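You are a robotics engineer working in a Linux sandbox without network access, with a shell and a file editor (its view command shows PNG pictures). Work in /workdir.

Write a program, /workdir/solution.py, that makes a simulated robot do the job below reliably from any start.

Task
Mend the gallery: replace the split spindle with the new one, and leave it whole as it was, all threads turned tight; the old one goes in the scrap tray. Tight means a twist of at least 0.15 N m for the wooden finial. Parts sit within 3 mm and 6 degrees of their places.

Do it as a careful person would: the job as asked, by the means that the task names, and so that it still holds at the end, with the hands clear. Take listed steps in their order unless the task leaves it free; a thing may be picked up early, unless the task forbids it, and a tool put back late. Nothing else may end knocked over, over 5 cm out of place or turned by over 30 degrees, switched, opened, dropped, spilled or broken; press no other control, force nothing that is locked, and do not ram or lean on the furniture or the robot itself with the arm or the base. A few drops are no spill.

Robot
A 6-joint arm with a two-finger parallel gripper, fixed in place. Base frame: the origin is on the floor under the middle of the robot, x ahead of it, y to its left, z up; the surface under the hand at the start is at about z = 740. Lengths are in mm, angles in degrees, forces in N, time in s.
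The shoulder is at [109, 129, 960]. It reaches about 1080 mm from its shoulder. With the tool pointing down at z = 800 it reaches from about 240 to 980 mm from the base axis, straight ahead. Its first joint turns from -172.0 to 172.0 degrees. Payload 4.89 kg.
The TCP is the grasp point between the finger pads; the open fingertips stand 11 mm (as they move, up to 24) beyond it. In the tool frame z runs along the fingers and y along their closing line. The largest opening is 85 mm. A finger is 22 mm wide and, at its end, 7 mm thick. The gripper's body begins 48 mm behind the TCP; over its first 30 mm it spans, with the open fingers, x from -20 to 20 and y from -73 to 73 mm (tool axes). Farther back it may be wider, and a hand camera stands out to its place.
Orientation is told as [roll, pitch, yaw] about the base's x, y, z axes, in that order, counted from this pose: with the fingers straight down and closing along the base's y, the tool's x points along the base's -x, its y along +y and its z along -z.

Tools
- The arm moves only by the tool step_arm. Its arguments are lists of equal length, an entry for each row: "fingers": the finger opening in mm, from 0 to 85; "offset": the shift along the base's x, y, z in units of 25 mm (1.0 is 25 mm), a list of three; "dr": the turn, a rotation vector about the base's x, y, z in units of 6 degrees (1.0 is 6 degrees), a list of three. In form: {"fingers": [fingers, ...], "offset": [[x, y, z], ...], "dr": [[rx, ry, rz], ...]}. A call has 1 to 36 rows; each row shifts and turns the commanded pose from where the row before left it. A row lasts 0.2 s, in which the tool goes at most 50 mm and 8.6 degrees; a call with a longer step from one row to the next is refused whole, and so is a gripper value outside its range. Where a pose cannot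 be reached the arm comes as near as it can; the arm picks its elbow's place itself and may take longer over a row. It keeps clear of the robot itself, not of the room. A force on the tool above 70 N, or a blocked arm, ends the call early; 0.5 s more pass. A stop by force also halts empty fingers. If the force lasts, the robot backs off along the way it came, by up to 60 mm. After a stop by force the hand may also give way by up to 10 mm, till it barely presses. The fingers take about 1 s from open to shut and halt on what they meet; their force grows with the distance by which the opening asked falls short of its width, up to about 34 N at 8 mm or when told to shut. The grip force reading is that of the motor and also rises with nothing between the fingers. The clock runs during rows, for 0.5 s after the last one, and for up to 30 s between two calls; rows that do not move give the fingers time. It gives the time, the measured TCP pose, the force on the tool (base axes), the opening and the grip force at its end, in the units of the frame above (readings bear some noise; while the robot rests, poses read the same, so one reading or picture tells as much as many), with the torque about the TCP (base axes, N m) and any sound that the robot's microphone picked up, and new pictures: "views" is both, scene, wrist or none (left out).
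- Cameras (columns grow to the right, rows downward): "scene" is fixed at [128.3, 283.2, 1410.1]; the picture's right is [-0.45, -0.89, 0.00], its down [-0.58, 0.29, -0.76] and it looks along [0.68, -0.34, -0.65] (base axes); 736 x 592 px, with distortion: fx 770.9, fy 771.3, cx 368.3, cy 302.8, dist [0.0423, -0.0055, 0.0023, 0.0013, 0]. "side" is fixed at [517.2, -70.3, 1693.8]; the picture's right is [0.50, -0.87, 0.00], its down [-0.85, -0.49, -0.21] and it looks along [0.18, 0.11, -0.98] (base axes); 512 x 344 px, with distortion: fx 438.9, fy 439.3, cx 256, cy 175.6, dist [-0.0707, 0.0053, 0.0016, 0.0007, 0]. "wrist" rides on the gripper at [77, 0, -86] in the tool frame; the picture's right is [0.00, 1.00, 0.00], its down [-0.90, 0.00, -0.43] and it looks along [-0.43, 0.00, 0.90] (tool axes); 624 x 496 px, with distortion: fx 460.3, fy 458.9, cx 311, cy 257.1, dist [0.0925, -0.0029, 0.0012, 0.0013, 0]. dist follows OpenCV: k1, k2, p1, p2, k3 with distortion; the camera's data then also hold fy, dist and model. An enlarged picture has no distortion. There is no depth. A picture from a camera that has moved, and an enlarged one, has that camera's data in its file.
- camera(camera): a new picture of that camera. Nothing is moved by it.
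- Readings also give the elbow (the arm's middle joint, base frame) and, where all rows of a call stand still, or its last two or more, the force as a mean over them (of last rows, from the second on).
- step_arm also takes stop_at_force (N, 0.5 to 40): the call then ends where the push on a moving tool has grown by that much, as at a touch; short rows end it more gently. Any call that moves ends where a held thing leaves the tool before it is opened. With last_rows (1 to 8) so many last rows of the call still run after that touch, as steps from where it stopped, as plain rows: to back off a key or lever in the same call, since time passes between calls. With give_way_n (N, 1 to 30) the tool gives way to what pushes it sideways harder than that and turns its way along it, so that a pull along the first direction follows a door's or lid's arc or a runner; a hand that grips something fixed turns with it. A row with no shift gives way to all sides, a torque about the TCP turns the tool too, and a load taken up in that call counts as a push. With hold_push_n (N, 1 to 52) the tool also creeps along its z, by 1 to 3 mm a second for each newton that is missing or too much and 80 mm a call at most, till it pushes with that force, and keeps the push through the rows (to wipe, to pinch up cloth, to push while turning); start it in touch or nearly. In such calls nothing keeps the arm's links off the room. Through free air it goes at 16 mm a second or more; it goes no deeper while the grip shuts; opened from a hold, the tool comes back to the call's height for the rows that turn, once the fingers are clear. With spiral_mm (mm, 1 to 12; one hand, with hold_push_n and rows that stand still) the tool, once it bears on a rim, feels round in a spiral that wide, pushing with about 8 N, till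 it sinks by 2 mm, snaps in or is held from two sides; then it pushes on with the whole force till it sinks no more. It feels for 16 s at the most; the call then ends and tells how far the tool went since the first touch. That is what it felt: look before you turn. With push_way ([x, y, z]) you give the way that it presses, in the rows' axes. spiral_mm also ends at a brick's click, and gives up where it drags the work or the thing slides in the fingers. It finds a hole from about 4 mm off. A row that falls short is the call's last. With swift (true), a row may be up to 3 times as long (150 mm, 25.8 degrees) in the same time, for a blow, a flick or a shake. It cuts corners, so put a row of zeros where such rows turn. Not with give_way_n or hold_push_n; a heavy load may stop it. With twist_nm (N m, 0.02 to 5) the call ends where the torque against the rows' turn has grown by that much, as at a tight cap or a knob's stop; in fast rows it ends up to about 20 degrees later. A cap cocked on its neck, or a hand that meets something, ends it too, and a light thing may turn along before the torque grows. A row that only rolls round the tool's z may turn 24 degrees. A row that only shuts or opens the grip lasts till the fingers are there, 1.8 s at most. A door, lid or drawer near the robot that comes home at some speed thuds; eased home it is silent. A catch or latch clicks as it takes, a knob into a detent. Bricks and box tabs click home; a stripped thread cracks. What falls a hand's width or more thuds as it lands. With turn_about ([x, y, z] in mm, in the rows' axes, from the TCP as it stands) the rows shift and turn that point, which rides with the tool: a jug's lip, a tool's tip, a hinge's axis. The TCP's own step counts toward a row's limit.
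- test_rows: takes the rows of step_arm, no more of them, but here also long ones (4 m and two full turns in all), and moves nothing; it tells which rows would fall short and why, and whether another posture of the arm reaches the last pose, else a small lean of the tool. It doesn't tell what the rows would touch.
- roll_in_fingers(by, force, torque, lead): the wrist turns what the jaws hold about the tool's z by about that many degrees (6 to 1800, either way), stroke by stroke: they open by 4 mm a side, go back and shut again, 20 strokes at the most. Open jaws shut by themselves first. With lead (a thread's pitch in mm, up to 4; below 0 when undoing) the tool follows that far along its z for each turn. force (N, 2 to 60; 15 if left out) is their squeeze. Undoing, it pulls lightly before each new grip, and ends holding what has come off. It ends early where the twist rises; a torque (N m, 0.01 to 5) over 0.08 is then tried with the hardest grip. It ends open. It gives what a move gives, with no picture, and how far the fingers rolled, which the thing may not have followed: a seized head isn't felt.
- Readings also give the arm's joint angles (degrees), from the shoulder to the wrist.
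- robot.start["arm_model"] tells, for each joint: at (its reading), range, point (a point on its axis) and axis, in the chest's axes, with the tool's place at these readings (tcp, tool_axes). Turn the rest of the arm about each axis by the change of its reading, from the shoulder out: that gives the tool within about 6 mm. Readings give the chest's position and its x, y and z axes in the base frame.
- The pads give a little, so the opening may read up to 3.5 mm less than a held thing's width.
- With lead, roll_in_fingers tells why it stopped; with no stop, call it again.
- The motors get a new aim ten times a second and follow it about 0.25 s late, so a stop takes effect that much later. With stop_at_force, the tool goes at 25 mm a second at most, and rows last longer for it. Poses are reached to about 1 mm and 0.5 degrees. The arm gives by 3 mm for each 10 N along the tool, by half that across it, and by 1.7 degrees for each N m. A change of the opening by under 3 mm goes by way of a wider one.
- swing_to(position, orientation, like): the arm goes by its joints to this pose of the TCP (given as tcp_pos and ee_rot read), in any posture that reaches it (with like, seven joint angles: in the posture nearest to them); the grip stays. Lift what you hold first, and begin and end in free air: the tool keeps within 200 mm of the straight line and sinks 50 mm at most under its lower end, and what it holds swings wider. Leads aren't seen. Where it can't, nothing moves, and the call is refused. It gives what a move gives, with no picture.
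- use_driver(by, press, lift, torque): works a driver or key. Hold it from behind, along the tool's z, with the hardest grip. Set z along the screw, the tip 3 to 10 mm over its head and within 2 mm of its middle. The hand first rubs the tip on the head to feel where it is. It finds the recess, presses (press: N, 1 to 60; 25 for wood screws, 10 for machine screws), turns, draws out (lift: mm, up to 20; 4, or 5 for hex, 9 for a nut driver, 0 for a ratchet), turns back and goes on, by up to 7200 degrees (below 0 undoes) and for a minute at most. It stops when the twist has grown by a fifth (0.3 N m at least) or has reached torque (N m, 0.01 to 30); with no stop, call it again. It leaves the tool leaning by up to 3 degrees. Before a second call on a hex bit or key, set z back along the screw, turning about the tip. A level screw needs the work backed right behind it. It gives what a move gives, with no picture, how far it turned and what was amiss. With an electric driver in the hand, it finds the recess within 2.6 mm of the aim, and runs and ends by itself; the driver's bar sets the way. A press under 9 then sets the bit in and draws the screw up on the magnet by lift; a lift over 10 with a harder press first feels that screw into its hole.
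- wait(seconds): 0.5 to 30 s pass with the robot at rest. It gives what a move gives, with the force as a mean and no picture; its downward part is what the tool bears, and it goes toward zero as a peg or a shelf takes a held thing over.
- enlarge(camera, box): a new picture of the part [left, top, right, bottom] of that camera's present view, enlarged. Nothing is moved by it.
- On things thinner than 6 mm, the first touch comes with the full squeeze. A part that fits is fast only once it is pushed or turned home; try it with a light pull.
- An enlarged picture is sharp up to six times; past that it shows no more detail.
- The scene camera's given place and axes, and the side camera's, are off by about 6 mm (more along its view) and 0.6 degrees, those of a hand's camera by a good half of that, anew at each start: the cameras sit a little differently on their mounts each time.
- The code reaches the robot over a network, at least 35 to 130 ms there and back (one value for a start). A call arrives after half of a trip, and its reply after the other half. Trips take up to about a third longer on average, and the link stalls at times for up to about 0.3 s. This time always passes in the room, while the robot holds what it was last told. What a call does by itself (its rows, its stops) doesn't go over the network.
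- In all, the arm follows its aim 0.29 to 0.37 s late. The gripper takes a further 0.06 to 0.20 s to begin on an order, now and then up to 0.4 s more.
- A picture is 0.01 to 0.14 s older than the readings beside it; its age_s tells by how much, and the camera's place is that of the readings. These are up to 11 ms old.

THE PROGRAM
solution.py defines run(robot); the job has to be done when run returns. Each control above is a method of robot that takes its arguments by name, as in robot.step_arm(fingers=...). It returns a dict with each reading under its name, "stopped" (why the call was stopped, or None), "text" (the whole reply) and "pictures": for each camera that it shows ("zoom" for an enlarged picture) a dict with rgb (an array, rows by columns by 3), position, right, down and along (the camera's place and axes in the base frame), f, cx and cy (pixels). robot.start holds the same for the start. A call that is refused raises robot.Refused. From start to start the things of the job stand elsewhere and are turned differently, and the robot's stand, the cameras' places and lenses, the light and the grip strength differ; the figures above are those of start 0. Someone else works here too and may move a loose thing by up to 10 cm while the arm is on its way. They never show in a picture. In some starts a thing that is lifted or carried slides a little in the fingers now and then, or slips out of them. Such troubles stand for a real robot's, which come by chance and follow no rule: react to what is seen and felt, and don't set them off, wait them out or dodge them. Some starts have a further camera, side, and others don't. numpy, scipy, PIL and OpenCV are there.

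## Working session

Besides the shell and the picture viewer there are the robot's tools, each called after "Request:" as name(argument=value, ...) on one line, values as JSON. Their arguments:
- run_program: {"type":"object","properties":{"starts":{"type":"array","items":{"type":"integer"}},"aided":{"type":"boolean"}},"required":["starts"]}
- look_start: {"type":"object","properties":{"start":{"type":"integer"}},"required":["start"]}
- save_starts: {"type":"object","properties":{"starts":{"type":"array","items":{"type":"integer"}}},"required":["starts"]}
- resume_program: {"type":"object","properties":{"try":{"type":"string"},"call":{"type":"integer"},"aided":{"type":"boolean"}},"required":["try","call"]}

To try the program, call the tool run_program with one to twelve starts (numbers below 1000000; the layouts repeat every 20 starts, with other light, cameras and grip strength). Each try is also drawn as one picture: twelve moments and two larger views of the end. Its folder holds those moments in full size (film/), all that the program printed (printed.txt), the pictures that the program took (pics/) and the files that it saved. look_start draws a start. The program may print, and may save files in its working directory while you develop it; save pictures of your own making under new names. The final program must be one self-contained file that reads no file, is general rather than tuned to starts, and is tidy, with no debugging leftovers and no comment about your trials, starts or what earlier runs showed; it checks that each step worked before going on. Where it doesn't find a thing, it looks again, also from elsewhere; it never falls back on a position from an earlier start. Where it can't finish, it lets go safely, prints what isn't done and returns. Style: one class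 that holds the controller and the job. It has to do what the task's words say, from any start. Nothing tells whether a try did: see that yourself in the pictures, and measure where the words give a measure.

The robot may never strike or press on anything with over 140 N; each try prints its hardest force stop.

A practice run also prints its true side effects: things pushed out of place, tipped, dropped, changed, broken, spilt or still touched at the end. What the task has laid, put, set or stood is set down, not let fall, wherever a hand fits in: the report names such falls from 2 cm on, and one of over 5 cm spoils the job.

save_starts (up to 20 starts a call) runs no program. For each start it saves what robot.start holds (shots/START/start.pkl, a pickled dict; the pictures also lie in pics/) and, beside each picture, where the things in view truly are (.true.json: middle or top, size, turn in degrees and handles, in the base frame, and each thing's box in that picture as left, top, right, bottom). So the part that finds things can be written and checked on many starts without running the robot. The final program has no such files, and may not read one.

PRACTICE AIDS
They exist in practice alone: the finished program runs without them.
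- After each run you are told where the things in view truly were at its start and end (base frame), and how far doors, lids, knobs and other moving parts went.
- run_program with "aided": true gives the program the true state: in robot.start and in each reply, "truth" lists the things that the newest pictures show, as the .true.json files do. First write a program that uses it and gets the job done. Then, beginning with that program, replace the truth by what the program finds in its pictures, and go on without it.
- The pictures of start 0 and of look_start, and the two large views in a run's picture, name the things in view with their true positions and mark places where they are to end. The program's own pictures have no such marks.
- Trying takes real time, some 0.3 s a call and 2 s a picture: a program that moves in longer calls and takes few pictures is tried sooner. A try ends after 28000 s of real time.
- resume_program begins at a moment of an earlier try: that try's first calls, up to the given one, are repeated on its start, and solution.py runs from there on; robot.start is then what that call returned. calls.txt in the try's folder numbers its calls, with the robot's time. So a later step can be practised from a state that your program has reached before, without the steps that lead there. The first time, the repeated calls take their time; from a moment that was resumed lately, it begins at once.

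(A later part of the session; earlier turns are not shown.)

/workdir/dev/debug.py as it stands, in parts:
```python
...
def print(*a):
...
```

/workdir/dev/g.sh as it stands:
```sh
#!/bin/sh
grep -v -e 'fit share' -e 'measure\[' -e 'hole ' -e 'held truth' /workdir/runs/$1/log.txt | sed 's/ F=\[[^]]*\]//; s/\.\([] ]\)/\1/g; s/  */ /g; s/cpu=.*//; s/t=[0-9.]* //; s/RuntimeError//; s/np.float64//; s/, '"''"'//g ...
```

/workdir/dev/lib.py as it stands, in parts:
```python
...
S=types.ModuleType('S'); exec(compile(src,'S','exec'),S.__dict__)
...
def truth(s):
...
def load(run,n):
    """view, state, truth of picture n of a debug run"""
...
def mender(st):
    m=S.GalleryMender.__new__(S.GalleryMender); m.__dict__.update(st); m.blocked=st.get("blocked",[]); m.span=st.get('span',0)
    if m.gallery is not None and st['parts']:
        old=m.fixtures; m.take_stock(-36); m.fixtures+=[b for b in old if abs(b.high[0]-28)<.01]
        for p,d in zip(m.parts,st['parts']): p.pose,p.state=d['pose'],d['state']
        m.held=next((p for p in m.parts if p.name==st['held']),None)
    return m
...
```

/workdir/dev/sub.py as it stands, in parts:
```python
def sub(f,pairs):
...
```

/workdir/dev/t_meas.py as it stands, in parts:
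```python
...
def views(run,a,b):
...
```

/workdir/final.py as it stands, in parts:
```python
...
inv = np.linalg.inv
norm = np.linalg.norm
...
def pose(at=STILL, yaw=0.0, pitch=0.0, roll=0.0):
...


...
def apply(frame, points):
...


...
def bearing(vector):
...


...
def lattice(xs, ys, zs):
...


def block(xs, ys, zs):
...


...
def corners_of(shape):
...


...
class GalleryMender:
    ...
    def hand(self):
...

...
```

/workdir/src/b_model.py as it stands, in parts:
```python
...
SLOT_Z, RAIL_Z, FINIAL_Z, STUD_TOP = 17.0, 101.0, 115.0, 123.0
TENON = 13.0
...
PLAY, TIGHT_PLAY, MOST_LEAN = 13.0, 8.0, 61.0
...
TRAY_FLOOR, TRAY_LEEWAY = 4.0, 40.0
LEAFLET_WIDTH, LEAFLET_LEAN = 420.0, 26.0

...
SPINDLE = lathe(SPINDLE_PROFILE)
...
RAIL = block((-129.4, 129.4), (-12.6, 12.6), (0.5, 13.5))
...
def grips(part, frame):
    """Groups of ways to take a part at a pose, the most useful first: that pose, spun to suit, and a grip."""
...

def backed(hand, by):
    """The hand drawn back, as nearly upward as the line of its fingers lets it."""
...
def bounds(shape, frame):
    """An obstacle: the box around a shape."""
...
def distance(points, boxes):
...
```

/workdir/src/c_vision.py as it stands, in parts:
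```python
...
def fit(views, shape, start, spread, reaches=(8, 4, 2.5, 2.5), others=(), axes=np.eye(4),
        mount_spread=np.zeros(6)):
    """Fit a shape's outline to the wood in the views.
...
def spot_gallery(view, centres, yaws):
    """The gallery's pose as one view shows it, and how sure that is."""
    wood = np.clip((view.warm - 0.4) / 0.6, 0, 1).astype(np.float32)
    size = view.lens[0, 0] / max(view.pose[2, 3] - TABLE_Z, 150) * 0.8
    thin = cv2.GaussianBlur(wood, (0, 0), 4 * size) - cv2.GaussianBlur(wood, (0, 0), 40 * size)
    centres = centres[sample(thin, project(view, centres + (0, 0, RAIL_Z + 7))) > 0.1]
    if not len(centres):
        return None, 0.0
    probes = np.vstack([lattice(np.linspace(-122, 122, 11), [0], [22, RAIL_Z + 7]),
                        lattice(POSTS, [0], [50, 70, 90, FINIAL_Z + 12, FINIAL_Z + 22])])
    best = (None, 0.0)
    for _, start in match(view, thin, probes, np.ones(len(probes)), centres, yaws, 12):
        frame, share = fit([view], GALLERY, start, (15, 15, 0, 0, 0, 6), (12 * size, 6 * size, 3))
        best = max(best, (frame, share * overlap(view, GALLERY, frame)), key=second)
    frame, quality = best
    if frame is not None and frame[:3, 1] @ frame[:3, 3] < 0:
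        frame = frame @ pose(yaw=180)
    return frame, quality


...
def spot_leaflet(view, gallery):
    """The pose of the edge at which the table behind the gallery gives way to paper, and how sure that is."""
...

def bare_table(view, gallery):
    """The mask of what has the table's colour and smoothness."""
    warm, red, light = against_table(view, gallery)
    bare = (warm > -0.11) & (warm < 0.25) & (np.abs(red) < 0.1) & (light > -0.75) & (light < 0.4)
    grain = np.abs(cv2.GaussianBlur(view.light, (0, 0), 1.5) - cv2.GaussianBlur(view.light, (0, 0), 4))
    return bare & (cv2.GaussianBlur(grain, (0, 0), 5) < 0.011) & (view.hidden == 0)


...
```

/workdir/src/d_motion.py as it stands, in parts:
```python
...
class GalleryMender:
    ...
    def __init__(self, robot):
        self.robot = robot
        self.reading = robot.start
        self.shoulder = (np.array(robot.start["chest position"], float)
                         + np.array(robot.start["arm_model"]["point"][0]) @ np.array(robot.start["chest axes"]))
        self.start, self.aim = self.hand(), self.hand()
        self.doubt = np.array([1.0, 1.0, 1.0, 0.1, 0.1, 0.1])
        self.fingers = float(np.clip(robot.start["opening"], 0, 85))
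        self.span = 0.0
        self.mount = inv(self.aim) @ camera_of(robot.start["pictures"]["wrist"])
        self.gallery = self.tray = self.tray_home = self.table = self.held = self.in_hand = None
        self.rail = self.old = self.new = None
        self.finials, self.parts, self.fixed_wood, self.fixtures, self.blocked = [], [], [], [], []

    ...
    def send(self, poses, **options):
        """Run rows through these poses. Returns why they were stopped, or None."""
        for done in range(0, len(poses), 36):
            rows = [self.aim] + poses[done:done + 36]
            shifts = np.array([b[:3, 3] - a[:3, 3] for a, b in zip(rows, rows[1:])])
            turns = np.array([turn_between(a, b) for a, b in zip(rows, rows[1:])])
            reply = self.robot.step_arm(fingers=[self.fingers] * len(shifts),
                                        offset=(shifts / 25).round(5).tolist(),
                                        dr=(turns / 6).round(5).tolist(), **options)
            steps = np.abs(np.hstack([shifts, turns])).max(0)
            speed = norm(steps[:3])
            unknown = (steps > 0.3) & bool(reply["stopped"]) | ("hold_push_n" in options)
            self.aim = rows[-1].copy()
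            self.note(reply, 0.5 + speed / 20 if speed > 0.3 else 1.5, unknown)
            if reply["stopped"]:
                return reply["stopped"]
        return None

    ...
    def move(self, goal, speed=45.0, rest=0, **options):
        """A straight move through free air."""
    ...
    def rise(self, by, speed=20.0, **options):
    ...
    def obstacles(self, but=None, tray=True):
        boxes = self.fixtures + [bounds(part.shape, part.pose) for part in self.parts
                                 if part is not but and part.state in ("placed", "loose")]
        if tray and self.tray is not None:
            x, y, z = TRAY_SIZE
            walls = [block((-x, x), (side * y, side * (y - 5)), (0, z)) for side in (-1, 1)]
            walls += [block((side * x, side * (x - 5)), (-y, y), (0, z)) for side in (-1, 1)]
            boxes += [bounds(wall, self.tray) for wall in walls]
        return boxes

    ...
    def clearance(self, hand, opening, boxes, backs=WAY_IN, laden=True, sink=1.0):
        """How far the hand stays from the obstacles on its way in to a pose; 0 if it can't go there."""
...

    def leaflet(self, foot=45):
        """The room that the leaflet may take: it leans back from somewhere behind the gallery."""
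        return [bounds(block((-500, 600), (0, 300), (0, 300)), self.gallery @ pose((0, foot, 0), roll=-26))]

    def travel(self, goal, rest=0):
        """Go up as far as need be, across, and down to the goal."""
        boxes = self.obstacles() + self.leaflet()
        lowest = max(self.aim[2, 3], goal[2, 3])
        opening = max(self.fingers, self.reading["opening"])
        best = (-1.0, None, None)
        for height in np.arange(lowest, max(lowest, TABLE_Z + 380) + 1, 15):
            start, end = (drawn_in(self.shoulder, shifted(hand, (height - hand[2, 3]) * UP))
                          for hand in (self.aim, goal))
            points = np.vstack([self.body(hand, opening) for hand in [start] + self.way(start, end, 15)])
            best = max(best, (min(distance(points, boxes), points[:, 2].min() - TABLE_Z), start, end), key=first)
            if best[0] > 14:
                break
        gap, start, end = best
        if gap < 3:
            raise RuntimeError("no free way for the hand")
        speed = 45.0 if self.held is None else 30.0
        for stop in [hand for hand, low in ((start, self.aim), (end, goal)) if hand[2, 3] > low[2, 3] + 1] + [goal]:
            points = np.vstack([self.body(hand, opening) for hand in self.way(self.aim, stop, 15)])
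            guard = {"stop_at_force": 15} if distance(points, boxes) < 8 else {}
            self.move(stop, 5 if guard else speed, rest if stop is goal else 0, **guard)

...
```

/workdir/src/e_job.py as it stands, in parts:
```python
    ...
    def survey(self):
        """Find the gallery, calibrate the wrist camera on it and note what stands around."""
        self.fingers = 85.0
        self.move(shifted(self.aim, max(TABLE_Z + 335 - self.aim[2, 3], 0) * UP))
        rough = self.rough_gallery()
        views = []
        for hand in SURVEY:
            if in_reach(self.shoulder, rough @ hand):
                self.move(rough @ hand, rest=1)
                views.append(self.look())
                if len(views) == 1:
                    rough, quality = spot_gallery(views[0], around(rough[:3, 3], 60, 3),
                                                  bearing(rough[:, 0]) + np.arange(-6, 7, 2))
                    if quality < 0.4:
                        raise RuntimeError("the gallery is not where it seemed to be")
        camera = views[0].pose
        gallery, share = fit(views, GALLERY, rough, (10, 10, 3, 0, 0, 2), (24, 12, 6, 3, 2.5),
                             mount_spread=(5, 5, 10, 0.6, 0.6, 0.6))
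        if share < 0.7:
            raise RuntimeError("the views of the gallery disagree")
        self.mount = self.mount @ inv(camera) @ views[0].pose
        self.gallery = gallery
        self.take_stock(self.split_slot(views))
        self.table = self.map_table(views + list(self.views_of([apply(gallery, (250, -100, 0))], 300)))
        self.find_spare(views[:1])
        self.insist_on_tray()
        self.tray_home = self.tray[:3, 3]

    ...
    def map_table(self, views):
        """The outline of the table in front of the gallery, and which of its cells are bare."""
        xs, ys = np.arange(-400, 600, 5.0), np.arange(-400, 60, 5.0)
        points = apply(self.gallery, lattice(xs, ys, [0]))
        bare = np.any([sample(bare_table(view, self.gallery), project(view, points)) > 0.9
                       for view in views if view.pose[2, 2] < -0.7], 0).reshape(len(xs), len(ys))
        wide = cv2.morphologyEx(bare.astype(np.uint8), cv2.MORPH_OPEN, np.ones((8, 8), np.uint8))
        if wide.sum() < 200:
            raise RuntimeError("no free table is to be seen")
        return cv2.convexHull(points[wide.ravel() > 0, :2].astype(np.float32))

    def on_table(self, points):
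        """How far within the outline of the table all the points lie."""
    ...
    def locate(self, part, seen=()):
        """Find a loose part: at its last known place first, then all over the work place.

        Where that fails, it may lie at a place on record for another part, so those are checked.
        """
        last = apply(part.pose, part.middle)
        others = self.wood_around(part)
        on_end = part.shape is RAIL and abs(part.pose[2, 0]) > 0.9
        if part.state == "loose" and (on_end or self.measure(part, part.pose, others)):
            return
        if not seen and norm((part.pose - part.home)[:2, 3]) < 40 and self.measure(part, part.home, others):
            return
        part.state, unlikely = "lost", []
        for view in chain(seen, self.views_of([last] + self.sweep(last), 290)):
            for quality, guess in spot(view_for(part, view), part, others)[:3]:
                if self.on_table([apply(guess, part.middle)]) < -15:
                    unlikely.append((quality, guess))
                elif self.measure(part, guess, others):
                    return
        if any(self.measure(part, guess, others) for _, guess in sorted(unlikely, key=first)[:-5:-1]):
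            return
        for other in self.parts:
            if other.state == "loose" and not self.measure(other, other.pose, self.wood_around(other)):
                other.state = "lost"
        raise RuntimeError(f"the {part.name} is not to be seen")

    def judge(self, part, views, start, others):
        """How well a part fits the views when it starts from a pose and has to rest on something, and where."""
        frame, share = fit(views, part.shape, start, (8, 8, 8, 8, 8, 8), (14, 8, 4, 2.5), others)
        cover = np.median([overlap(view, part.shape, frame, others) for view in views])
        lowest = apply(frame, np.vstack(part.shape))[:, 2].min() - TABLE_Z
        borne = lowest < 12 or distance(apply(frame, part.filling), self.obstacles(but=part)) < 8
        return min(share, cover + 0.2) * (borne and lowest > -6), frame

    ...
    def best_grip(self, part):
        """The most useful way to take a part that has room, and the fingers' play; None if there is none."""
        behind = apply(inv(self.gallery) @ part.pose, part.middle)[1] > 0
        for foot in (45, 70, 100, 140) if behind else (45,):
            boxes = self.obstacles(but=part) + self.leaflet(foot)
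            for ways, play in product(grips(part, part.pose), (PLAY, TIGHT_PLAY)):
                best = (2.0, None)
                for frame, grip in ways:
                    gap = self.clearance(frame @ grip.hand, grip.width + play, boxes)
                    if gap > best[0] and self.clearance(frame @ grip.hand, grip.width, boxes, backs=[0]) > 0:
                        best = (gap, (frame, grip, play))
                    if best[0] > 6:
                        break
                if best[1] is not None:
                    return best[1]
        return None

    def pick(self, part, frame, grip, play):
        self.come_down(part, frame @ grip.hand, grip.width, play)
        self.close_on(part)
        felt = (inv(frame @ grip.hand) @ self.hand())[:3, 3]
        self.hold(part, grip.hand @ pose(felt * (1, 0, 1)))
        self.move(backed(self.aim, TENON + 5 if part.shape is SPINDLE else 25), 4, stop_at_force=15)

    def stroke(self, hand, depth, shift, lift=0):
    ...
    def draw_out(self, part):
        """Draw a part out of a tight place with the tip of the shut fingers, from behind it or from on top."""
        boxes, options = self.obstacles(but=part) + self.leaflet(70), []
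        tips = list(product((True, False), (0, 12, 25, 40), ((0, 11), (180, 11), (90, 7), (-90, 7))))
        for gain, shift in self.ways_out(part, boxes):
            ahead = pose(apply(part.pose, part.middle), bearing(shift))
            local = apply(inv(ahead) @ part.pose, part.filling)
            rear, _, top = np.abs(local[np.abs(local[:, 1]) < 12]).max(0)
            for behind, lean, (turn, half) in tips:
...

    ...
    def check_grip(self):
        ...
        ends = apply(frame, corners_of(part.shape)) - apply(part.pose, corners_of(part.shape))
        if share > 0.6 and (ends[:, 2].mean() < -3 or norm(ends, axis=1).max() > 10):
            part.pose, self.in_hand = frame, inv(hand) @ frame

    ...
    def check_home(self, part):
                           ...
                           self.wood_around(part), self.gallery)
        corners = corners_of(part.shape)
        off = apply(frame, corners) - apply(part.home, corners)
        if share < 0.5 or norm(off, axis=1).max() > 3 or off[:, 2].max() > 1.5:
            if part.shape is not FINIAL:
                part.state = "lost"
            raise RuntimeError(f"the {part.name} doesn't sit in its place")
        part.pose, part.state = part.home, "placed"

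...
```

```bash
cd /workdir; dev/g.sh 028_start513 170 | head -90
```

```text
 locate['new spindle'] call=25 hand=[-165.5 -188.7 199 ] y90.1 t0.2 o=85.1 r= pose=[-160.3 -118.9 6.8] y87.9 t0.0 loose 
 find_tray[] call=29 hand=[250.3 -69.6 255.7] y90.1 t0.1 o=85.1 r=True [239.9 -69.9 0 ] y-0.1 t0.0 
survey[] call=29 hand=[250.3 -69.6 255.7] y90.1 t0.1 o=85.1 r= G=[370.2 654.9 741.7] 0.02 mount=[-70.9 1.9 83.6] table=[-210 -205 -1.7] 
find_tray[] call=32 hand=[239 -68.9 189.4] y90.1 t0.1 o=85.1 r=True [240 -69.6 0 ] y-0.1 t0.0 
 roll 334 dz=0.9 T=-0.02 j6=-167.2 
 comes_free[] call=41 hand=[-110.2 -0.3 151.1] y-130.9 t0.1 o=23.4 r=False 
 roll 334 dz=0.9 T=0.0 j6=-166.5 
 comes_free[] call=48 hand=[-110 0 153.1] y-131.5 t0.1 o=23.6 r=False 
 roll 334 dz=0.8 T=0.0 j6=-166.8 
 comes_free[] call=54 hand=[-110 0 152.5] y-131.1 t0.4 o=23.7 r=False 
 roll 334 dz=0.8 T=-0.04 j6=-167.1 
 comes_free[] call=61 hand=[-110.3 -0.5 152.5] y-130.9 t0.2 o=23.4 r=False 
 roll 334 dz=1.1 T=-0.03 j6=-166.9 
 comes_free[] call=68 hand=[-110 -0.3 152.8] y-131.3 t0.1 o=24.0 r=False 
 roll 334 dz=0.6 T=-0.04 j6=-166.8 
 comes_free[] call=74 hand=[-109.9 0.3 152.1] y-131.2 t0.3 o=24.0 r=False 
 roll 334 dz=0.5 T=-0.01 j6=-166.9 
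 comes_free[] call=82 hand=[-110.6 1.4 161.3] y-131.4 t0.2 o=23.9 r=True 
unscrew['left finial'] call=83 hand=[-110.4 0.5 174.5] y-131.4 t0.2 o=23.9 r= 
 check_grip[] call=86 hand=[ -80.9 -138.3 68.8] y90.1 t0.2 o=23.9 r= pose=[ -80.8 -138.2 39.8] y90.1 t0.2 held 
 touch[55, 3] call=88 hand=[ -80 -140.6 30.9] y90.1 t0.2 o=23.9 r=True 
 let_go[] call=90 hand=[ -80.4 -141.4 74.9] y90.1 t0.2 o=37.2 r= 
park['left finial'] call=90 hand=[ -80.4 -141.4 74.9] y90.1 t0.2 o=37.2 r= 
find_tray[] call=93 hand=[237.2 -72.2 190.5] y89.7 t0.1 o=84.7 r=True [240.1 -69.6 0 ] y-0.1 t0.0 
 roll 334 dz=0.9 T=-0.05 j6=-167.1 
 comes_free[] call=102 hand=[110.9 0.3 151 ] y-145.3 t0.3 o=23.8 r=False 
 roll 334 dz=0.8 T=-0.02 j6=-166.6 
 comes_free[] call=108 hand=[110.5 0 151.4] y-145.8 t0.2 o=24.1 r=False 
 roll 334 dz=0.8 T=-0.03 j6=-166.9 
 comes_free[] call=115 hand=[110.3 -0.2 151.2] y-145.3 t0.1 o=23.8 r=False 
 roll 334 dz=0.7 T=-0.02 j6=-166.8 
 comes_free[] call=122 hand=[109.7 -0.2 151.5] y-145.3 t0.0 o=23.3 r=False 
 roll 334 dz=0.6 T=-0.04 j6=-167.0 
 comes_free[] call=129 hand=[109.8 -0.7 151.6] y-145.7 t0.1 o=23.1 r=False 
 roll 334 dz=0.7 T=0.0 j6=-166.9 
 comes_free[] call=135 hand=[110.4 -0.3 152.7] y-145.7 t0.2 o=23.6 r=False 
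 roll 334 dz=0.5 T=0.0 j6=-166.9 
 comes_free[] call=143 hand=[111.6 0.3 161.7] y-145.6 t0.2 o=23.4 r=True 
unscrew['right finial'] call=144 hand=[111.3 -1 174 ] y-145.6 t0.2 o=23.4 r= 
 check_grip[] call=147 hand=[ 112.4 -140.5 66.6] y90.1 t0.2 o=23.4 r= pose=[ 112.5 -140.5 37.6] y90.1 t0.2 held 
 touch[55, 3] call=149 hand=[ 111 -138.3 30.8] y90.1 t0.2 o=23.4 r=True 
 let_go[] call=151 hand=[ 110.9 -139.6 75.5] y90.1 t0.2 o=37.0 r= 
park['right finial'] call=151 hand=[ 110.9 -139.6 75.5] y90.1 t0.2 o=37.0 r= 
find_tray[] call=154 hand=[239.5 -68.2 186.1] y90.1 t0.1 o=84.7 r=True [240 -69.4 0 ] y-0.1 t0.0 
pick['hand rail', 13.0] call=161 hand=[-33.3 1.7 149.8] y-0.3 t0.1 o=26.0 r= pose=[ -0.1 1.6 125.8] y-0.3 t0.1 held 
check_grip[] call=162 hand=[-33.3 1.7 149.8] y-0.3 t0.1 o=26.0 r= pose=[ -0.1 1.6 125.8] y-0.3 t0.1 held 
!park['hand rail'] call=165 hand=[-16.7 -85.8 73.2] y-2.9 t0.1 o=0.0 ('the hand rail slipped from the fingers')
take off the hand rail: the hand rail slipped from the fingers
While backing off: a move fell short: None
find_tray[] call=170 hand=[241.5 -69.2 187.6] y90.0 t0.1 o=84.8 r=True [239.8 -69.8 0 ] y-0.1 t0.0 
!locate['hand rail'] call=242 hand=[-160.6 -185.4 201.5] y89.9 t0.1 o=84.8 ('the hand rail is not to be seen')
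take off the hand rail: the hand rail is not to be seen
find_tray[] call=246 hand=[241.3 -68.9 191.6] y89.9 t0.2 o=84.8 r=True [240.1 -69.8 0 ] y-0.1 t0.0 
locate['hand rail'] call=286 hand=[ 43.1 -138 199.3] y90.0 t0.1 o=84.8 r= pose=[ 39.8 -62.1 61.5] y42.0 t28.9 loose 
pick['hand rail', 13.0] call=294 hand=[ 8 -88.9 90.2] y42.1 t29.0 o=26.0 r= pose=[ 38.5 -61.1 86.5] y42.1 t29.0 held 
check_grip[] call=295 hand=[ 8 -88.9 90.2] y42.1 t29.0 o=26.0 r= pose=[ 35.9 -62.6 92.5] y42.0 t31.9 held 
 check_grip[] call=299 hand=[-14.8 -89.5 54.3] y-0.0 t2.8 o=26.0 r= pose=[ 19 -88.9 36 ] y-0.0 t0.2 held 
 touch[55, 3] call=301 hand=[-13.1 -88.9 22.7] y-0.0 t2.4 o=26.0 r=True 
 let_go[] call=303 hand=[-12.9 -90.2 67.9] y-0.0 t3.0 o=39.5 r= 
park['hand rail'] call=303 hand=[-12.9 -90.2 67.9] y-0.0 t3.0 o=39.5 r= 
 find_tray[] call=306 hand=[242.4 -68.9 190.3] y90.1 t0.3 o=85.3 r=True [239.8 -70 0 ] y-0.1 t0.0 
 pick['split spindle', 13.0] call=313 hand=[-50.5 1.3 118.4] y-0.1 t44.8 o=13.1 r= pose=[-37.2 1.4 33.6] y-0.1 t0.2 held 
 check_grip[] call=314 hand=[-50.5 1.3 118.4] y-0.1 t44.8 o=13.1 r= pose=[-37.2 1.4 33.6] y-0.1 t0.2 held 
 find_tray[] call=318 hand=[238.7 -68.5 188.7] y90.0 t0.4 o=13.0 r=True [239.8 -69.5 0 ] y-0.0 t0.0 
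 touch[40, 3] call=322 hand=[ 240 -103.4 40.6] y-90.0 t30.0 o=13.0 r=True 
 let_go[] call=324 hand=[ 239.1 -103.4 85.4] y-90.0 t29.9 o=26.5 r= 
 locate['split spindle'] call=331 hand=[ 239.9 -137 198.1] y89.9 t0.1 o=85.2 r= pose=[244.1 -22.9 8.6] y-6.6 t89.7 loose 
 find_tray[] call=334 hand=[241.3 -68.2 187.4] y89.9 t0.1 o=85.2 r=True [239.9 -69.1 0 ] y0.0 t0.0 
scrap['split spindle'] call=334 hand=[241.3 -68.2 187.4] y89.9 t0.1 o=85.2 r= 
 find_tray[] call=336 hand=[241.3 -68.2 187.5] y89.9 t0.1 o=85.2 r=True [239.9 -69.1 0 ] y0.0 t0.0 
 locate['new spindle'] call=343 hand=[-158.9 -189 199 ] y90.2 t0.0 o=85.2 r= pose=[-160.3 -118.7 6.3] y122.9 t0.0 loose 
 pick['new spindle', 13.0] call=351 hand=[-159.1 -117.7 112 ] y90.2 t0.1 o=12.6 r= pose=[-159.1 -120 23.8] y90.2 t0.1 held 
 check_grip[] call=352 hand=[-159.1 -117.7 112 ] y90.2 t0.1 o=12.6 r= pose=[-159.1 -120 23.8] y90.2 t0.1 held 
 SOUND ['heard: thud']
 !set_in['new spindle', 3] call=354 hand=[-34.6 2 216.5] y89.7 t0.1 o=0.1 ('the new spindle slipped from the fingers')
!put_home['new spindle'] call=354 hand=[-34.6 2 216.5] y89.7 t0.1 o=0.1 ('the new spindle slipped from the fingers')
set the new spindle in: the new spindle slipped from the fingers
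 find_tray[] call=358 hand=[244 -69.6 187.5] y90.1 t0.1 o=85.2 r=True [239.8 -69.5 0 ] y-0.0 t0.0 
 locate['new spindle'] call=365 hand=[-33.6 -69.3 198.5] y89.9 t0.2 o=85.2 r= pose=[-75.8 226.6 4.7] y24.9 t89.4 loose 
 !draw_out['new spindle'] call=365 hand=[-33.6 -69.3 198.5] y89.9 t0.2 o=85.2 ('there is no room to take the new spindle')
 !make_room['new spindle'] call=365 hand=[-33.6 -69.3 198.5] y89.9 t0.2 o=85.2 ('there is no room to take the new spindle')
!put_home['new spindle'] call=365 hand=[-33.6 -69.3 198.5] y89.9 t0.2 o=85.2 ('there is no room to take the new spindle')
set the new spindle in: there is no room to take the new spindle
 find_tray[] call=370 hand=[244.2 -68 187.8] y90.0 t0.2 o=85.2 r=True [239.8 -69.4 0 ] y-0.1 t0.0 
 locate['new spindle'] call=377 hand=[-29.7 99.5 195.3] y90.0 t0.1 o=85.2 r= pose=[-76.1 225.1 5.4] y-45.3 t89.1 loose 
 !draw_out['new spindle'] call=377 hand=[-29.7 99.5 195.3] y90.0 t0.1 o=85.2 ('there is no room to take the new spindle')
 !make_room['new spindle'] call=377 hand=[-29.7 99.5 195.3] y90.0 t0.1 o=85.2 ('there is no room to take the new spindle')
!put_home['new spindle'] call=377 hand=[-29.7 99.5 195.3] y90.0 t0.1 o=85.2 ('there is no room to take the new spindle')
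set the new spindle in: there is no room to take the new spindle
 find_tray[] call=382 hand=[243.4 -70.7 186.1] y90.0 t0.1 o=85.2 r=True [239.7 -69.5 0 ] y-0.1 t0.0 
```

```bash
cd /workdir; cat > /tmp/lf.py <<'E'
import sys; sys.path.insert(0,'/workdir/dev')
from lib import *
for s in range(20):
    G,T=truth(s); al=[]
    for f in glob.glob(f'/workdir/shots/{s}/pics/*.true.json')+glob.glob(f'/workdir/shots/{s+20}/pics/*.true.json'): al+=json.load(open(f))['things']
    L=[t for t in al if 'leaf' in t['name'] and 'centre' in t]
    if L:
        t=L[0]; F=S.inv(G)@S.pose(t['centre'][:2]+[740],t['yaw'])@S.pose((0,-92,0))
        print(s,t['size'],t.get('tilt'),t['centre'][2],F[:2,3],round(S.bearing(F[:,0]),1),'ends v',S.apply(F,[(-210,0,0),(210,0,0)])[:,1])
    else: print(s,None)
print(sorted({t['name'] for t in al}))
E
python /tmp/lf.py; grep -l -i 'leaflet' runs/02[1-8]_*/printed.txt | head; cat dev/t_plan.py
```

```text
0 None
1 None
2 None
3 None
4 None
5 None
6 None
7 None
8 None
9 None
10 None
11 None
12 None
13 None
14 None
15 None
16 None
17 None
18 None
19 None
['gallery hand rail', 'scrap tray', 'spindle', 'split spindle', 'wooden finial']
import sys,re; sys.path.insert(0,'/workdir/dev')
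from lib import *
import warnings; warnings.simplefilter('ignore')
def plan(m,p):
    s=''
    if getattr(m,'tray_home',None) is None: m.tray_home=m.tray[:3,3]
    for k in range(8):
        t=time.time(); w=m.best_grip(p)
        if w is None:
            rec=[]; m.stroke=lambda h,d,sh,l=0:rec.append((h,sh,l))
            if S.distance(S.apply(p.pose,p.filling),[S.bounds(S.TRAY,m.tray)])<20 and m.push_tray(p):
                sh=rec[0][1]; sh=sh*(1-2/S.norm(sh)); m.tray=S.shifted(m.tray,sh); s+=f" tray({(sh@m.gallery[:3,:3])[:2].round()})"; continue
            near=[o for o in m.parts if o is not p and o.state=='loose' and S.distance(S.apply(p.pose,p.filling),[S.bounds(o.shape,o.pose)])<35 and m.best_grip(o)]
            if near:
                o=near[0]; f,g,_=m.best_grip(o); m.hold(o,g.hand)
                fr=m.parking_place(o,g.hand,g.width+13,[S.bounds([S.corners_of(p.shape)+b for b in (-40,40)],p.pose)]); m.held=None
                if fr is None: s+=' NO ASIDE'; break
                o.pose=fr; o.state='loose'; s+=f' aside({o.name})'; continue
            try: m.draw_out(p)
            except RuntimeError: s+=' NO DRAW'; break
            h,sh,l=rec[0]
            s+=f" draw({'behind' if l else 'top'} t{S.tilt_of(h):.0f} way{(sh@m.gallery[:3,:3])[:2].round(0)} {time.time()-t:.0f}s)"; p.pose=S.shifted(p.pose,sh); continue
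        f,g,pl=w; m.hold(p,g.hand); m.span=g.width; p.pose=f; s+=f" grip(t{S.tilt_of(f@g.hand):.0f} rel{S.tilt_of(g.hand):.0f} w{g.width:.0f}{' tight' if pl<13 else ''})"
        if m.held_well(p): s+=' OK'; break
        fr=m.parking_place(p,g.hand,g.width+13,[])
        if fr is None: s+=' NO PARK'; break
        p.pose=fr; p.state='loose'; m.held=None; s+=f" park({S.apply(S.inv(m.gallery)@fr,p.middle)[:2].round(0)} t{S.tilt_of(fr):.0f} {time.time()-t:.0f}s)"
    return s.replace('. ',' ').replace('.]',']')
def one(e):
    from t_meas import views,true_of
    run,name,a,b,tr,fo=e
    try:
        V=views(run,a,b)[-3:]; m=mender(V[-1][1]); p=[q for q in m.parts if q.name==name][0]
        T=[t for v in V for t in v[2] or [] if t['name']=='scrap tray' and 'centre' in t]
        if T: m.tray=S.pose(T[0]['centre'][:2]+[740],T[0]['yaw'])
        c=S.apply(m.gallery,[float(x) for x in re.search(r'\[(.*)\]',fo)[1].split()])
        t=min(true_of(m,name,V),key=lambda t:S.norm(np.array(t['centre'])-c),default=dict(centre=c,tilt=-1))
        vs=[S.view_for(p,v[0]) for v in V]; oth=m.wood_around(p)
        g=S.spot(vs[2],p,oth)+S.spot(vs[0],p,oth); g=min(g,key=lambda g:S.norm(S.apply(g[1],p.middle)-c))[1] if g else p.home
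        if S.norm(c-S.apply(p.home,p.middle))<5: g=p.home
        m.views_of=lambda *a:[v[0] for v in V]
        ok=m.measure(p,g,oth); e=S.norm(S.apply(p.pose,p.middle)-t['centre'])
        s=plan(m,p) if ok else 'NOT FOUND'
    except Exception as x: return f'{run} {name} {a} {x!r}'
    if e>2.5 or 'tight' in s or 'tray' in s or 'draw' in s or 'OK' not in s or abs(t['tilt']-S.tilt_of(p.pose))>5 and t['tilt']>0 and 0: return f"{run[:3]}_{run[-3:]} {name} {a} {t['tilt']} e{e:.1f} {s}"
if __name__=='__main__':
  from t_meas import events
  from multiprocessing import Pool
  E=[e for r in sys.argv[1].split(',') for e in events(r) if len(sys.argv)<3 or re.search(sys.argv[2],e[0]+e[1])]
  print(len(E)); cv2.setNumThreads(1)
  with Pool(2) as P:
    for r in P.imap(one,E):
        if r: print(r,flush=True)
```

```bash
cd /workdir; cat > /tmp/lf.py <<'E'
import sys; sys.path.insert(0,'/workdir/dev')
from lib import *
seen={}
for d in sorted(glob.glob('/workdir/runs/02[128]_*')+glob.glob('/workdir/runs/025_*')):
    run=d.split('/')[-1]; s=int(run.split('start')[1])%20
    fs=sorted(glob.glob(d+'/v*.pkl'))
    if len(fs)<16: continue
    G=pickle.load(open(fs[14],'rb'))[2]['gallery']
    Ls=[]
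    for f in fs[:9]+fs[-1:]:
        Ls+=[t for t in pickle.load(open(f,'rb'))[3] or [] if 'leaf' in t['name'] and 'centre' in t]
    if Ls and G is not None:
        t=Ls[0]; F=S.inv(G)@S.pose(t['centre'][:2]+[740],t['yaw'])@S.pose((0,-92,0))
        print(run,s,t['name'],t['size'],t.get('tilt'),t['centre'][2],F[:2,3].round(),round(S.bearing(F[:,0]),1),'ends v',S.apply(F,[(-210,0,0),(210,0,0)])[:,1].round(), 'moved',S.norm(np.array(Ls[0]['centre'])-Ls[-1]['centre']))
E
python /tmp/lf.py
```

```text
021_start300 0 gallery leaflet [420.0, 193.0, 265.0] 0 873.0 [ 72. 124.] -16.0 ends v [182.  66.] moved 0.0
021_start301 1 gallery leaflet [420.0, 193.0, 265.0] 0 873.0 [145. 123.] -14.0 ends v [174.  72.] moved 0.0
021_start302 2 gallery leaflet [420.0, 193.0, 265.0] 0 873.0 [ 30. 194.] -1.9 ends v [201. 187.] moved 0.0
021_start303 3 gallery leaflet [420.0, 193.0, 265.0] 0 873.0 [101. 111.] 4.9 ends v [ 93. 129.] moved 0.0
021_start306 6 gallery leaflet [420.0, 193.0, 265.0] 0 873.0 [176. 178.] 16.0 ends v [120. 236.] moved 0.0
021_start307 7 gallery leaflet [420.0, 193.0, 265.0] 0 873.0 [43. 92.] 10.1 ends v [ 56. 129.] moved 0.0
021_start308 8 gallery leaflet [420.0, 193.0, 265.0] 0 873.0 [100. 148.] 16.9 ends v [ 87. 209.] moved 0.0
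021_start309 9 gallery leaflet [420.0, 193.0, 265.0] 0 873.0 [ 86. 233.] 0.1 ends v [233. 233.] moved 0.0
021_start312 12 gallery leaflet [420.0, 193.0, 265.0] 0 873.0 [117. 129.] -3.9 ends v [144. 115.] moved 0.0
021_start316 16 gallery leaflet [420.0, 193.0, 265.0] 0 873.0 [114. 141.] -6.8 ends v [166. 116.] moved 0.0
021_start317 17 gallery leaflet [420.0, 193.0, 265.0] 0 873.0 [125. 217.] -13.0 ends v [265. 170.] moved 0.0
021_start318 18 gallery leaflet [420.0, 193.0, 265.0] 0 873.0 [ 59. 132.] -11.9 ends v [176.  89.] moved 0.0
022_start400 0 gallery leaflet [420.0, 193.0, 265.0] 0 873.0 [ 71. 124.] -15.9 ends v [182.  66.] moved 0.0
022_start401 1 gallery leaflet [420.0, 193.0, 265.0] 0 873.0 [144. 123.] -13.9 ends v [173.  73.] moved 0.0
022_start402 2 gallery leaflet [420.0, 193.0, 265.0] 0 873.0 [ 31. 194.] -2.0 ends v [202. 187.] moved 0.0
022_start403 3 gallery leaflet [420.0, 193.0, 265.0] 0 873.0 [100. 111.] 5.0 ends v [ 93. 130.] moved 0.0
022_start409 9 gallery leaflet [420.0, 193.0, 265.0] 0 873.0 [ 87. 233.] 0.1 ends v [233. 234.] moved 0.0
022_start412 12 gallery leaflet [420.0, 193.0, 265.0] 0 873.0 [117. 129.] -4.0 ends v [144. 115.] moved 0.0
022_start416 16 gallery leaflet [420.0, 193.0, 265.0] 0 873.0 [114. 142.] -7.0 ends v [167. 116.] moved 0.0
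022_start417 17 gallery leaflet [420.0, 193.0, 265.0] 0 873.0 [126. 217.] -13.1 ends v [265. 169.] moved 0.0
025_start421 1 gallery leaflet [420.0, 193.0, 265.0] 0 873.0 [145. 123.] -14.1 ends v [174.  71.] moved 0.0
025_start422 2 gallery leaflet [420.0, 193.0, 265.0] 0 873.0 [ 31. 194.] -2.1 ends v [202. 187.] moved 0.0
025_start429 9 gallery leaflet [420.0, 193.0, 265.0] 0 873.0 [ 86. 233.] -0.1 ends v [233. 233.] moved 0.0
025_start432 12 gallery leaflet [420.0, 193.0, 265.0] 0 873.0 [117. 129.] -4.0 ends v [144. 115.] moved 0.0
025_start436 16 gallery leaflet [420.0, 193.0, 265.0] 0 873.0 [114. 142.] -7.0 ends v [167. 116.] moved 0.0
025_start437 17 gallery leaflet [420.0, 193.0, 265.0] 0 873.0 [126. 217.] -13.1 ends v [265. 170.] moved 0.0
025_start442 2 gallery leaflet [420.0, 193.0, 265.0] 0 873.0 [ 30. 194.] -2.0 ends v [201. 187.] moved 0.0
025_start449 9 gallery leaflet [420.0, 193.0, 265.0] 0 873.0 [ 87. 233.] -0.1 ends v [234. 233.] moved 0.0
028_start501 1 gallery leaflet [420.0, 193.0, 265.0] 0 873.0 [145. 123.] -14.1 ends v [174.  72.] moved 0.0
028_start502 2 gallery leaflet [420.0, 193.0, 265.0] 0 873.0 [ 30. 194.] -1.9 ends v [201. 187.] moved 0.0
028_start504 4 gallery leaflet [420.0, 193.0, 265.0] 0 873.0 [ 90. 233.] 13.1 ends v [185. 280.] moved 0.0
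028_start505 5 gallery leaflet [420.0, 193.0, 265.0] 0 873.0 [115. 163.] -10.9 ends v [203. 123.] moved 0.0
028_start509 9 gallery leaflet [420.0, 193.0, 265.0] 0 873.0 [ 86. 234.] 0.1 ends v [233. 234.] moved 0.0
028_start510 10 gallery leaflet [420.0, 193.0, 265.0] 0 873.0 [ 61. 129.] -15.0 ends v [184.  75.] moved 0.0
028_start511 11 gallery leaflet [420.0, 193.0, 265.0] 0 873.0 [ 62. 206.] 4.7 ends v [189. 224.] moved 0.0
028_start513 13 gallery leaflet [420.0, 193.0, 265.0] 0 873.0 [154. 218.] -9.0 ends v [251. 185.] moved 0.0
028_start514 14 gallery leaflet [420.0, 193.0, 265.0] 0 873.0 [ 99. 203.] 6.1 ends v [181. 226.] moved 0.0
028_start515 15 gallery leaflet [420.0, 193.0, 265.0] 0 873.0 [ 56. 121.] 12.1 ends v [ 77. 165.] moved 0.0
028_start516 16 gallery leaflet [420.0, 193.0, 265.0] 0 873.0 [115. 141.] -7.0 ends v [166. 115.] moved 0.0
028_start519 19 gallery leaflet [420.0, 193.0, 265.0] 0 873.0 [ 64. 150.] 10.9 ends v [110. 190.] moved 0.0
```

```bash
cd /workdir; cat > dev/t_leaf.py <<'E'
import sys; sys.path.insert(0,'/workdir/dev')
from lib import *
from multiprocessing import Pool
def job(d):
    run=d.split('/')[-1]
    fs=sorted(glob.glob(d+'/v*.pkl'))
    _,st,_=load(run,int(fs[14][-7:-4])); G=st['gallery']
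    L=None; views=[]
    for f in fs[:11]:
        v,s,tr=load(run,int(f[-7:-4]))
        for t in tr or []:
            if 'leaf' in t['name'] and 'centre' in t: L=t
        if v.cam=='wrist' and any(np.linalg.norm((S.inv(G)@v.hand-h)[:3,3])<30 for h in (S.SURVEY[0],S.SURVEY[1],S.SURVEY[4])): v.pose=v.hand@st['mount']; views.append(v)
    if not L or not views: return run+' none'
    T=S.pose(L['centre'][:2]+[740],L['yaw'])@S.pose((0,-92,0)); out=run
    for v in views:
        q,F=S.spot_leaflet(v,G); E=S.inv(T)@F
        out+=f" | q={q:.2f} du={E[0,3]:.0f} dv={E[1,3]:.1f} y={S.bearing(E[:,0]):.1f}"
    return out
ds=[d for r in sys.argv[1].split(',') for d in sorted(glob.glob(f'/workdir/runs/{r}_*'))]
with Pool(2) as p: print('\n'.join(p.map(job,ds)))
E
OMP_NUM_THREADS=1 python dev/t_leaf.py 021,028
```

```text
021_start300 | q=0.61 du=-6 dv=-1.7 y=0.0 | q=0.58 du=11 dv=-1.2 y=0.0 | q=0.31 du=-6 dv=-1.7 y=0.0
021_start301 | q=0.48 du=-7 dv=-0.4 y=0.0 | q=0.74 du=10 dv=-0.4 y=1.0 | q=0.22 du=2 dv=-2.3 y=0.0
021_start302 | q=0.65 du=-60 dv=-0.2 y=-0.1 | q=0.45 du=44 dv=-0.7 y=0.9 | q=0.43 du=-4 dv=-0.4 y=-0.1
021_start303 | q=0.33 du=-67 dv=0.5 y=-0.9 | q=0.64 du=21 dv=-1.0 y=0.1 | q=0.29 du=-2 dv=1.0 y=0.1
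021_start306 | q=0.34 du=-40 dv=-0.8 y=-0.0 | q=0.39 du=-40 dv=-0.8 y=-0.0 | q=0.15 du=-39 dv=1.2 y=1.0
021_start307 | q=0.22 du=166 dv=75.7 y=-18.1 | q=0.47 du=6 dv=-1.6 y=-0.1 | q=0.31 du=-2 dv=-2.1 y=-1.1
021_start308 | q=0.40 du=-53 dv=-0.6 y=0.1 | q=0.37 du=-3 dv=-1.2 y=0.1 | q=0.26 du=-3 dv=-1.2 y=0.1
021_start309 | q=0.59 du=-12 dv=0.9 y=-0.1 | q=0.29 du=140 dv=2.8 y=1.9 | q=0.17 du=-4 dv=-13.1 y=-4.1
021_start312 | q=0.45 du=-11 dv=-0.0 y=-0.1 | q=0.55 du=13 dv=-0.4 y=-0.1 | q=0.20 du=-11 dv=-0.0 y=-0.1
021_start316 | q=0.49 du=-8 dv=-0.3 y=-0.2 | q=0.64 du=8 dv=-0.4 y=-0.2 | q=0.24 du=-8 dv=-0.3 y=-0.2
021_start317 | q=0.48 du=-11 dv=-0.0 y=-0.0 | q=0.31 du=-84 dv=-4.5 y=2.0 | q=0.17 du=-17 dv=-155.2 y=24.0
021_start318 | q=0.56 du=-1 dv=-0.7 y=-1.1 | q=0.60 du=7 dv=-1.0 y=-0.1 | q=0.39 du=-17 dv=-2.0 y=-1.1
028_start501 | q=0.39 du=-6 dv=-2.5 y=0.1 | q=0.70 du=18 dv=-0.6 y=1.1 | q=0.21 du=-14 dv=-4.5 y=-0.9
028_start502 | q=0.67 du=4 dv=-0.3 y=-0.1 | q=0.46 du=68 dv=-0.1 y=0.9 | q=0.43 du=-4 dv=-0.5 y=-0.1
028_start504 | q=0.61 du=1 dv=1.3 y=-0.1 | q=0.44 du=-41 dv=-1.4 y=0.9 | q=0.21 du=-8 dv=-2.8 y=-1.1
028_start505 | q=0.49 du=-17 dv=-0.3 y=-0.1 | q=0.70 du=24 dv=-0.6 y=-0.1 | q=0.28 du=-9 dv=-2.7 y=-1.1
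028_start509 | q=0.58 du=-4 dv=-1.5 y=-0.1 | q=0.27 du=12 dv=-3.6 y=2.9 | q=0.17 du=-21 dv=-163.5 y=11.9
028_start510 | q=0.61 du=-3 dv=0.1 y=-1.0 | q=0.59 du=14 dv=-1.5 y=0.0 | q=0.34 du=-36 dv=-0.5 y=-1.0
028_start511 | q=0.61 du=-4 dv=0.1 y=0.3 | q=0.42 du=-52 dv=-1.9 y=1.3 | q=0.32 du=-4 dv=0.1 y=0.3
028_start513 | q=0.46 du=-0 dv=-0.2 y=0.0 | q=0.27 du=-113 dv=-4.0 y=2.0 | q=0.16 du=-56 dv=-158.9 y=20.0
028_start514 | q=0.54 du=-1 dv=0.7 y=-0.1 | q=0.46 du=-33 dv=0.1 y=-0.1 | q=0.29 du=-1 dv=-3.3 y=-1.1
028_start515 | q=0.36 du=-6 dv=0.4 y=-1.1 | q=0.50 du=2 dv=-1.3 y=-0.1 | q=0.34 du=10 dv=-3.0 y=-1.1
028_start516 | q=0.47 du=-9 dv=0.2 y=0.0 | q=0.63 du=7 dv=0.1 y=0.0 | q=0.23 du=-1 dv=-2.8 y=-1.0
028_start519 | q=0.57 du=-47 dv=-1.0 y=0.1 | q=0.39 du=51 dv=0.5 y=1.1 | q=0.33 du=-23 dv=-1.6 y=0.1
```

```bash
cd /workdir; cp -r src dev/src_028; cat > /tmp/e.py <<'E'
import sys; sys.path.insert(0,'/workdir/dev')
from sub import sub
sub('src/c_vision.py',[('''def bare_table(view, gallery):''','''def leaflet_room(views, gallery):
    """The room that the leaflet takes as it leans back; if its foot isn't seen, all that it may take."""
    sureness, foot = max((spot_leaflet(view, gallery) for view in views), key=first)
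    if sureness < 0.33:
        foot = gallery @ pose((100, LEAFLET_NEAREST + 1, 0))
    xs = np.linspace(-0.75, 0.75, 61) * LEAFLET_WIDTH
    xs = xs[apply(inv(gallery) @ foot, lattice(xs, [0], [0]))[:, 1] > LEAFLET_NEAREST]
    return bounds(block(xs, (-3, 300), (0, 300)), foot @ pose(roll=-LEAFLET_LEAN))


def bare_table(view, gallery):''')])
sub('src/b_model.py',[("LEAFLET_WIDTH, LEAFLET_LEAN = 420.0, 26.0","LEAFLET_WIDTH, LEAFLET_LEAN, LEAFLET_NEAREST = 420.0, 26.0, 45.0")])
sub('src/d_motion.py',[
 (('    def leaflet(self, foot=45):','    def travel('),''),
 ('self.obstacles() + self.leaflet()','self.obstacles()'),
 ('self.gallery = self.tray = self.tray_home = self.table = self.held = self.in_hand = None\n        self.rail = self.old = self.new = None',
  'self.gallery = self.tray = self.tray_home = self.table = self.leaflet = None\n        self.rail = self.old = self.new = self.held = self.in_hand = None'),
 ('''        boxes = self.fixtures + [bounds(part.shape, part.pose) for part in self.parts
                                 if part is not but and part.state in ("placed", "loose")]''',
  '''        boxes = [self.leaflet, *self.fixtures]
        boxes += [bounds(part.shape, part.pose) for part in self.parts
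                  if part is not but and part.state in ("placed", "loose")]'''),
 ('''unknown = (steps > 0.3) & bool(reply["stopped"]) | ("hold_push_n" in options)''',
  '''unknown = (steps > 0.3) & bool(reply["stopped"]) | ("hold_push_n" in options or "give_way_n" in options)'''),
])
sub('src/e_job.py',[
 ('        self.gallery = gallery\n','        self.gallery, self.leaflet = gallery, leaflet_room(views[:2], gallery)\n'),
 (' + self.leaflet(70)',''),(' + self.leaflet()',''),
 (('        behind = apply(inv(self.gallery) @ part.pose','        return None\n\n    def pick'),
'''        boxes = self.obstacles(but=part)
        for ways, play in product(grips(part, part.pose), (PLAY, TIGHT_PLAY)):
            best = (2.0, None)
            for frame, grip in ways:
                gap = self.clearance(frame @ grip.hand, grip.width + play, boxes)
                if gap > best[0] and self.clearance(frame @ grip.hand, grip.width, boxes, backs=[0]) > 0:
                    best = (gap, (frame, grip, play))
                if best[0] > 6:
                    break
            if best[1] is not None:
                return best[1]
'''),
 ('''        self.move(backed(self.aim, TENON + 5 if part.shape is SPINDLE else 25), 4, stop_at_force=15)
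''','''        if part.shape is RAIL and norm(frame[:3, 3] - part.home[:3, 3]) < 25:
            self.rise(STUD_TOP - RAIL_Z + 12, 2, give_way_n=1.5, stop_at_force=15)
        else:
            self.move(backed(self.aim, TENON + 5 if part.shape is SPINDLE else 25), 4, stop_at_force=15)
'''),
 ('''        if share > 0.6 and (ends[:, 2].mean() < -3 or norm(ends, axis=1).max() > 10):
''','''        if share > 0.6 and (ends[:, 2].mean() < -3 or norm(ends, axis=1).max() > (3 if share > 0.95 else 10)):
'''),
 ('''        """The outline of the table in front of the gallery, and which of its cells are bare."""''',
  '''        """The outline of the table: what is seen of it in front of the gallery, carried on to the back."""'''),
 ('''        return cv2.convexHull(points[wide.ravel() > 0, :2].astype(np.float32))
''','''        front = points[wide.ravel() > 0]
        return cv2.convexHull(np.vstack([front, front + 250 * self.gallery[:3, 1]])[:, :2].astype(np.float32))
'''),
 ('''                if self.on_table([apply(guess, part.middle)]) < -15:
''','''                centre = [apply(guess, part.middle)]
                if self.on_table(centre) < -15 or distance(centre, [self.leaflet]) == 0:
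'''),
 ('''        frame, share = fit(views, part.shape, start, (8, 8, 8, 8, 8, 8), (14, 8, 4, 2.5), others)
''','''        corners = corners_of(part.shape)
        for _ in range(3):
            frame, share = fit(views, part.shape, start, (8, 8, 8, 8, 8, 8), (14, 8, 4, 2.5), others)
            if share > 0.9 or norm(apply(frame, corners) - apply(start, corners), axis=1).max() < 10:
                break
            start = frame
'''),
])
sub('dev/lib.py',[('''m.span=st.get('span',0)''','''m.span=st.get('span',0)
    if m.gallery is not None and st.get('leaflet') is None: m.leaflet=S.bounds(S.block((-236,436),(0,300),(0,300)),m.gallery@S.pose((0,45,0),roll=-26))''')])
E
python /tmp/e.py; grep -n "leaflet" src/d_motion.py src/e_job.py; ./build.sh debug; cat dev/t_grip.py; cat dev/t_meas.py
```

```text
src/d_motion.py:17:        self.gallery = self.tray = self.tray_home = self.table = self.leaflet = None
src/d_motion.py:120:        boxes = [self.leaflet, *self.fixtures]
src/e_job.py:38:        self.gallery, self.leaflet = gallery, leaflet_room(views[:2], gallery)
src/e_job.py:148:                if self.on_table(centre) < -15 or distance(centre, [self.leaflet]) == 0:
1538 final.py
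import sys; sys.path.insert(0,'/workdir/dev')
from lib import *
import re
from multiprocessing import Pool
def job(a):
    run,n=a
    try: v,st,tr=load(run,n)
    except Exception as e: return None
    m=mender(st)
    if m.held is None or not tr: return None
    part=m.held; hand=m.hand()
    c=S.apply(part.pose,part.middle)
    T=[t for t in tr if 'centre' in t and np.linalg.norm(np.array(t['centre'])-c)<25]
    if not T: return None
    t=min(T,key=lambda t:np.linalg.norm(np.array(t['centre'])-c))
    before=part.pose.copy()
    m.look=lambda:v
    shares=[]
    f0=S.fit
    def f(*a,**k):
        r=f0(*a,**k); shares.append(r); return r
    S.fit=f
    m.check_grip(); S.fit=f0
    fr,sh=shares[-1]
    e0=(np.array(t['centre'])-c)@hand[:3,:3]; e1=(np.array(t['centre'])-S.apply(fr,part.middle))@hand[:3,:3]
    ch=not np.allclose(before,part.pose)
    return (run,n,part.name,ch,e0,e1,t['tilt'],S.tilt_of(before),S.tilt_of(fr),[round(s[1],2) for s in shares],S.tilt_of(S.inv(m.in_hand)))
jobs=[]
for r in sys.argv[1].split(','):
  for f in sorted(glob.glob(f'/workdir/runs/{r}_start*/log.txt')):
    for l in open(f):
        g=re.match(r' *check_grip\[\] t=\S+ call=(\d+)',l)
        if g: jobs.append((f.split('/')[-2],int(g[1])))
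with Pool(os.cpu_count()) as p: R=[r for r in p.map(job,jobs) if r]
print(len(R))
pickle.dump(R,open("/tmp/grips.pkl","wb"))
for r in R if len(sys.argv)>2 else []:
    if r[3] or np.linalg.norm(r[4])>2.5: print(r[0],r[1],r[2],'CH' if r[3] else '--','before',r[4].round(1),'after',r[5].round(1),f'tilt true {r[6]} was {r[7]:.1f} now {r[8]:.1f} grip {r[10]:.0f}',r[9])
import sys,re; sys.path.insert(0,'/workdir/dev')
from lib import *
def events(pat):
    for d in sorted(glob.glob(f'/workdir/runs/{pat}_start*')):
        run=os.path.basename(d)
        for l in open(d+'/log.txt'):
            mm=re.match(r'LANDED (.*) calls (\d+)-(\d+) truth (.*) found (.*)',l)
            if mm: yield run,mm[1],int(mm[2]),int(mm[3]),mm[4],mm[5]
def views(run,a,b):
    ns=[n for n in sorted(int(f[-7:-4]) for f in glob.glob(f'/workdir/runs/{run}/v*.pkl')) if a<n<=b]
    return [load(run,n) for n in ns]
def true_of(m,name,V):
    out={}
    for v,st,tr in V:
        for t in tr or []:
            if 'centre' in t and 'tilt' in t and (('finial' in t['name'])==('finial' in name)) and (('rail' in t['name'])==('rail' in name)) and (('split' in t['name'])==('split' in name)) and ('spindle' in t['name'])==('spindle' in name):
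                out[tuple(np.round(np.array(t['centre'])/10))]=t
    return list(out.values())
if __name__=='__main__':
  for run,name,a,b,tr,fo in events('018'):
    if 'finial' not in name and 'rail' not in name: continue
    V=views(run,a,b)[-3:]; m=mender(V[-1][1]); p=[q for q in m.parts if q.name==name][0]
    c=S.apply(m.gallery,[float(x) for x in re.search(r'\[(.*)\]',fo)[1].split()])
    t=min(true_of(m,name,V),key=lambda t:S.norm(np.array(t['centre'])-c))
    vs=[S.view_for(p,v[0]) for v in V]; oth=m.wood_around(p)
    g=S.spot(vs[2],p,oth)+S.spot(vs[0],p,oth); g=min(g,key=lambda g:S.norm(S.apply(g[1],p.middle)-c))[1] if g else p.home
    g=S.fit(vs,p.shape,g,(8,)*6,(14,8,4,2.5),oth)[0]
    if 'rail' in name:
        print(run[-3:],'rail',t['tilt'],np.nanmedian([[S.hole_depth(v,g,x) for x in (-110,)+S.SLOTS+(110,)] for v in vs],0)); continue
    s=f"{run[-3:]} tilt{t['tilt']:4} |"
    for po in S.postures(p,S.bearing(g[:,2])):
        st=S.shifted(po,S.apply(g,p.middle)*(1,1,0))
        f,sh=S.fit(vs,p.shape,st,(8,)*6,(14,8,4,2.5),oth); cov=np.median([S.overlap(v,p.shape,f,oth) for v in vs])
        s+=f" {S.tilt_of(f):3.0f}:{sh:.2f},{cov:.2f},z{S.apply(f,np.vstack(p.shape))[:,2].min()-740:3.0f}|"
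    if t['tilt']>0 or run[-1] in '47': print(s)
```

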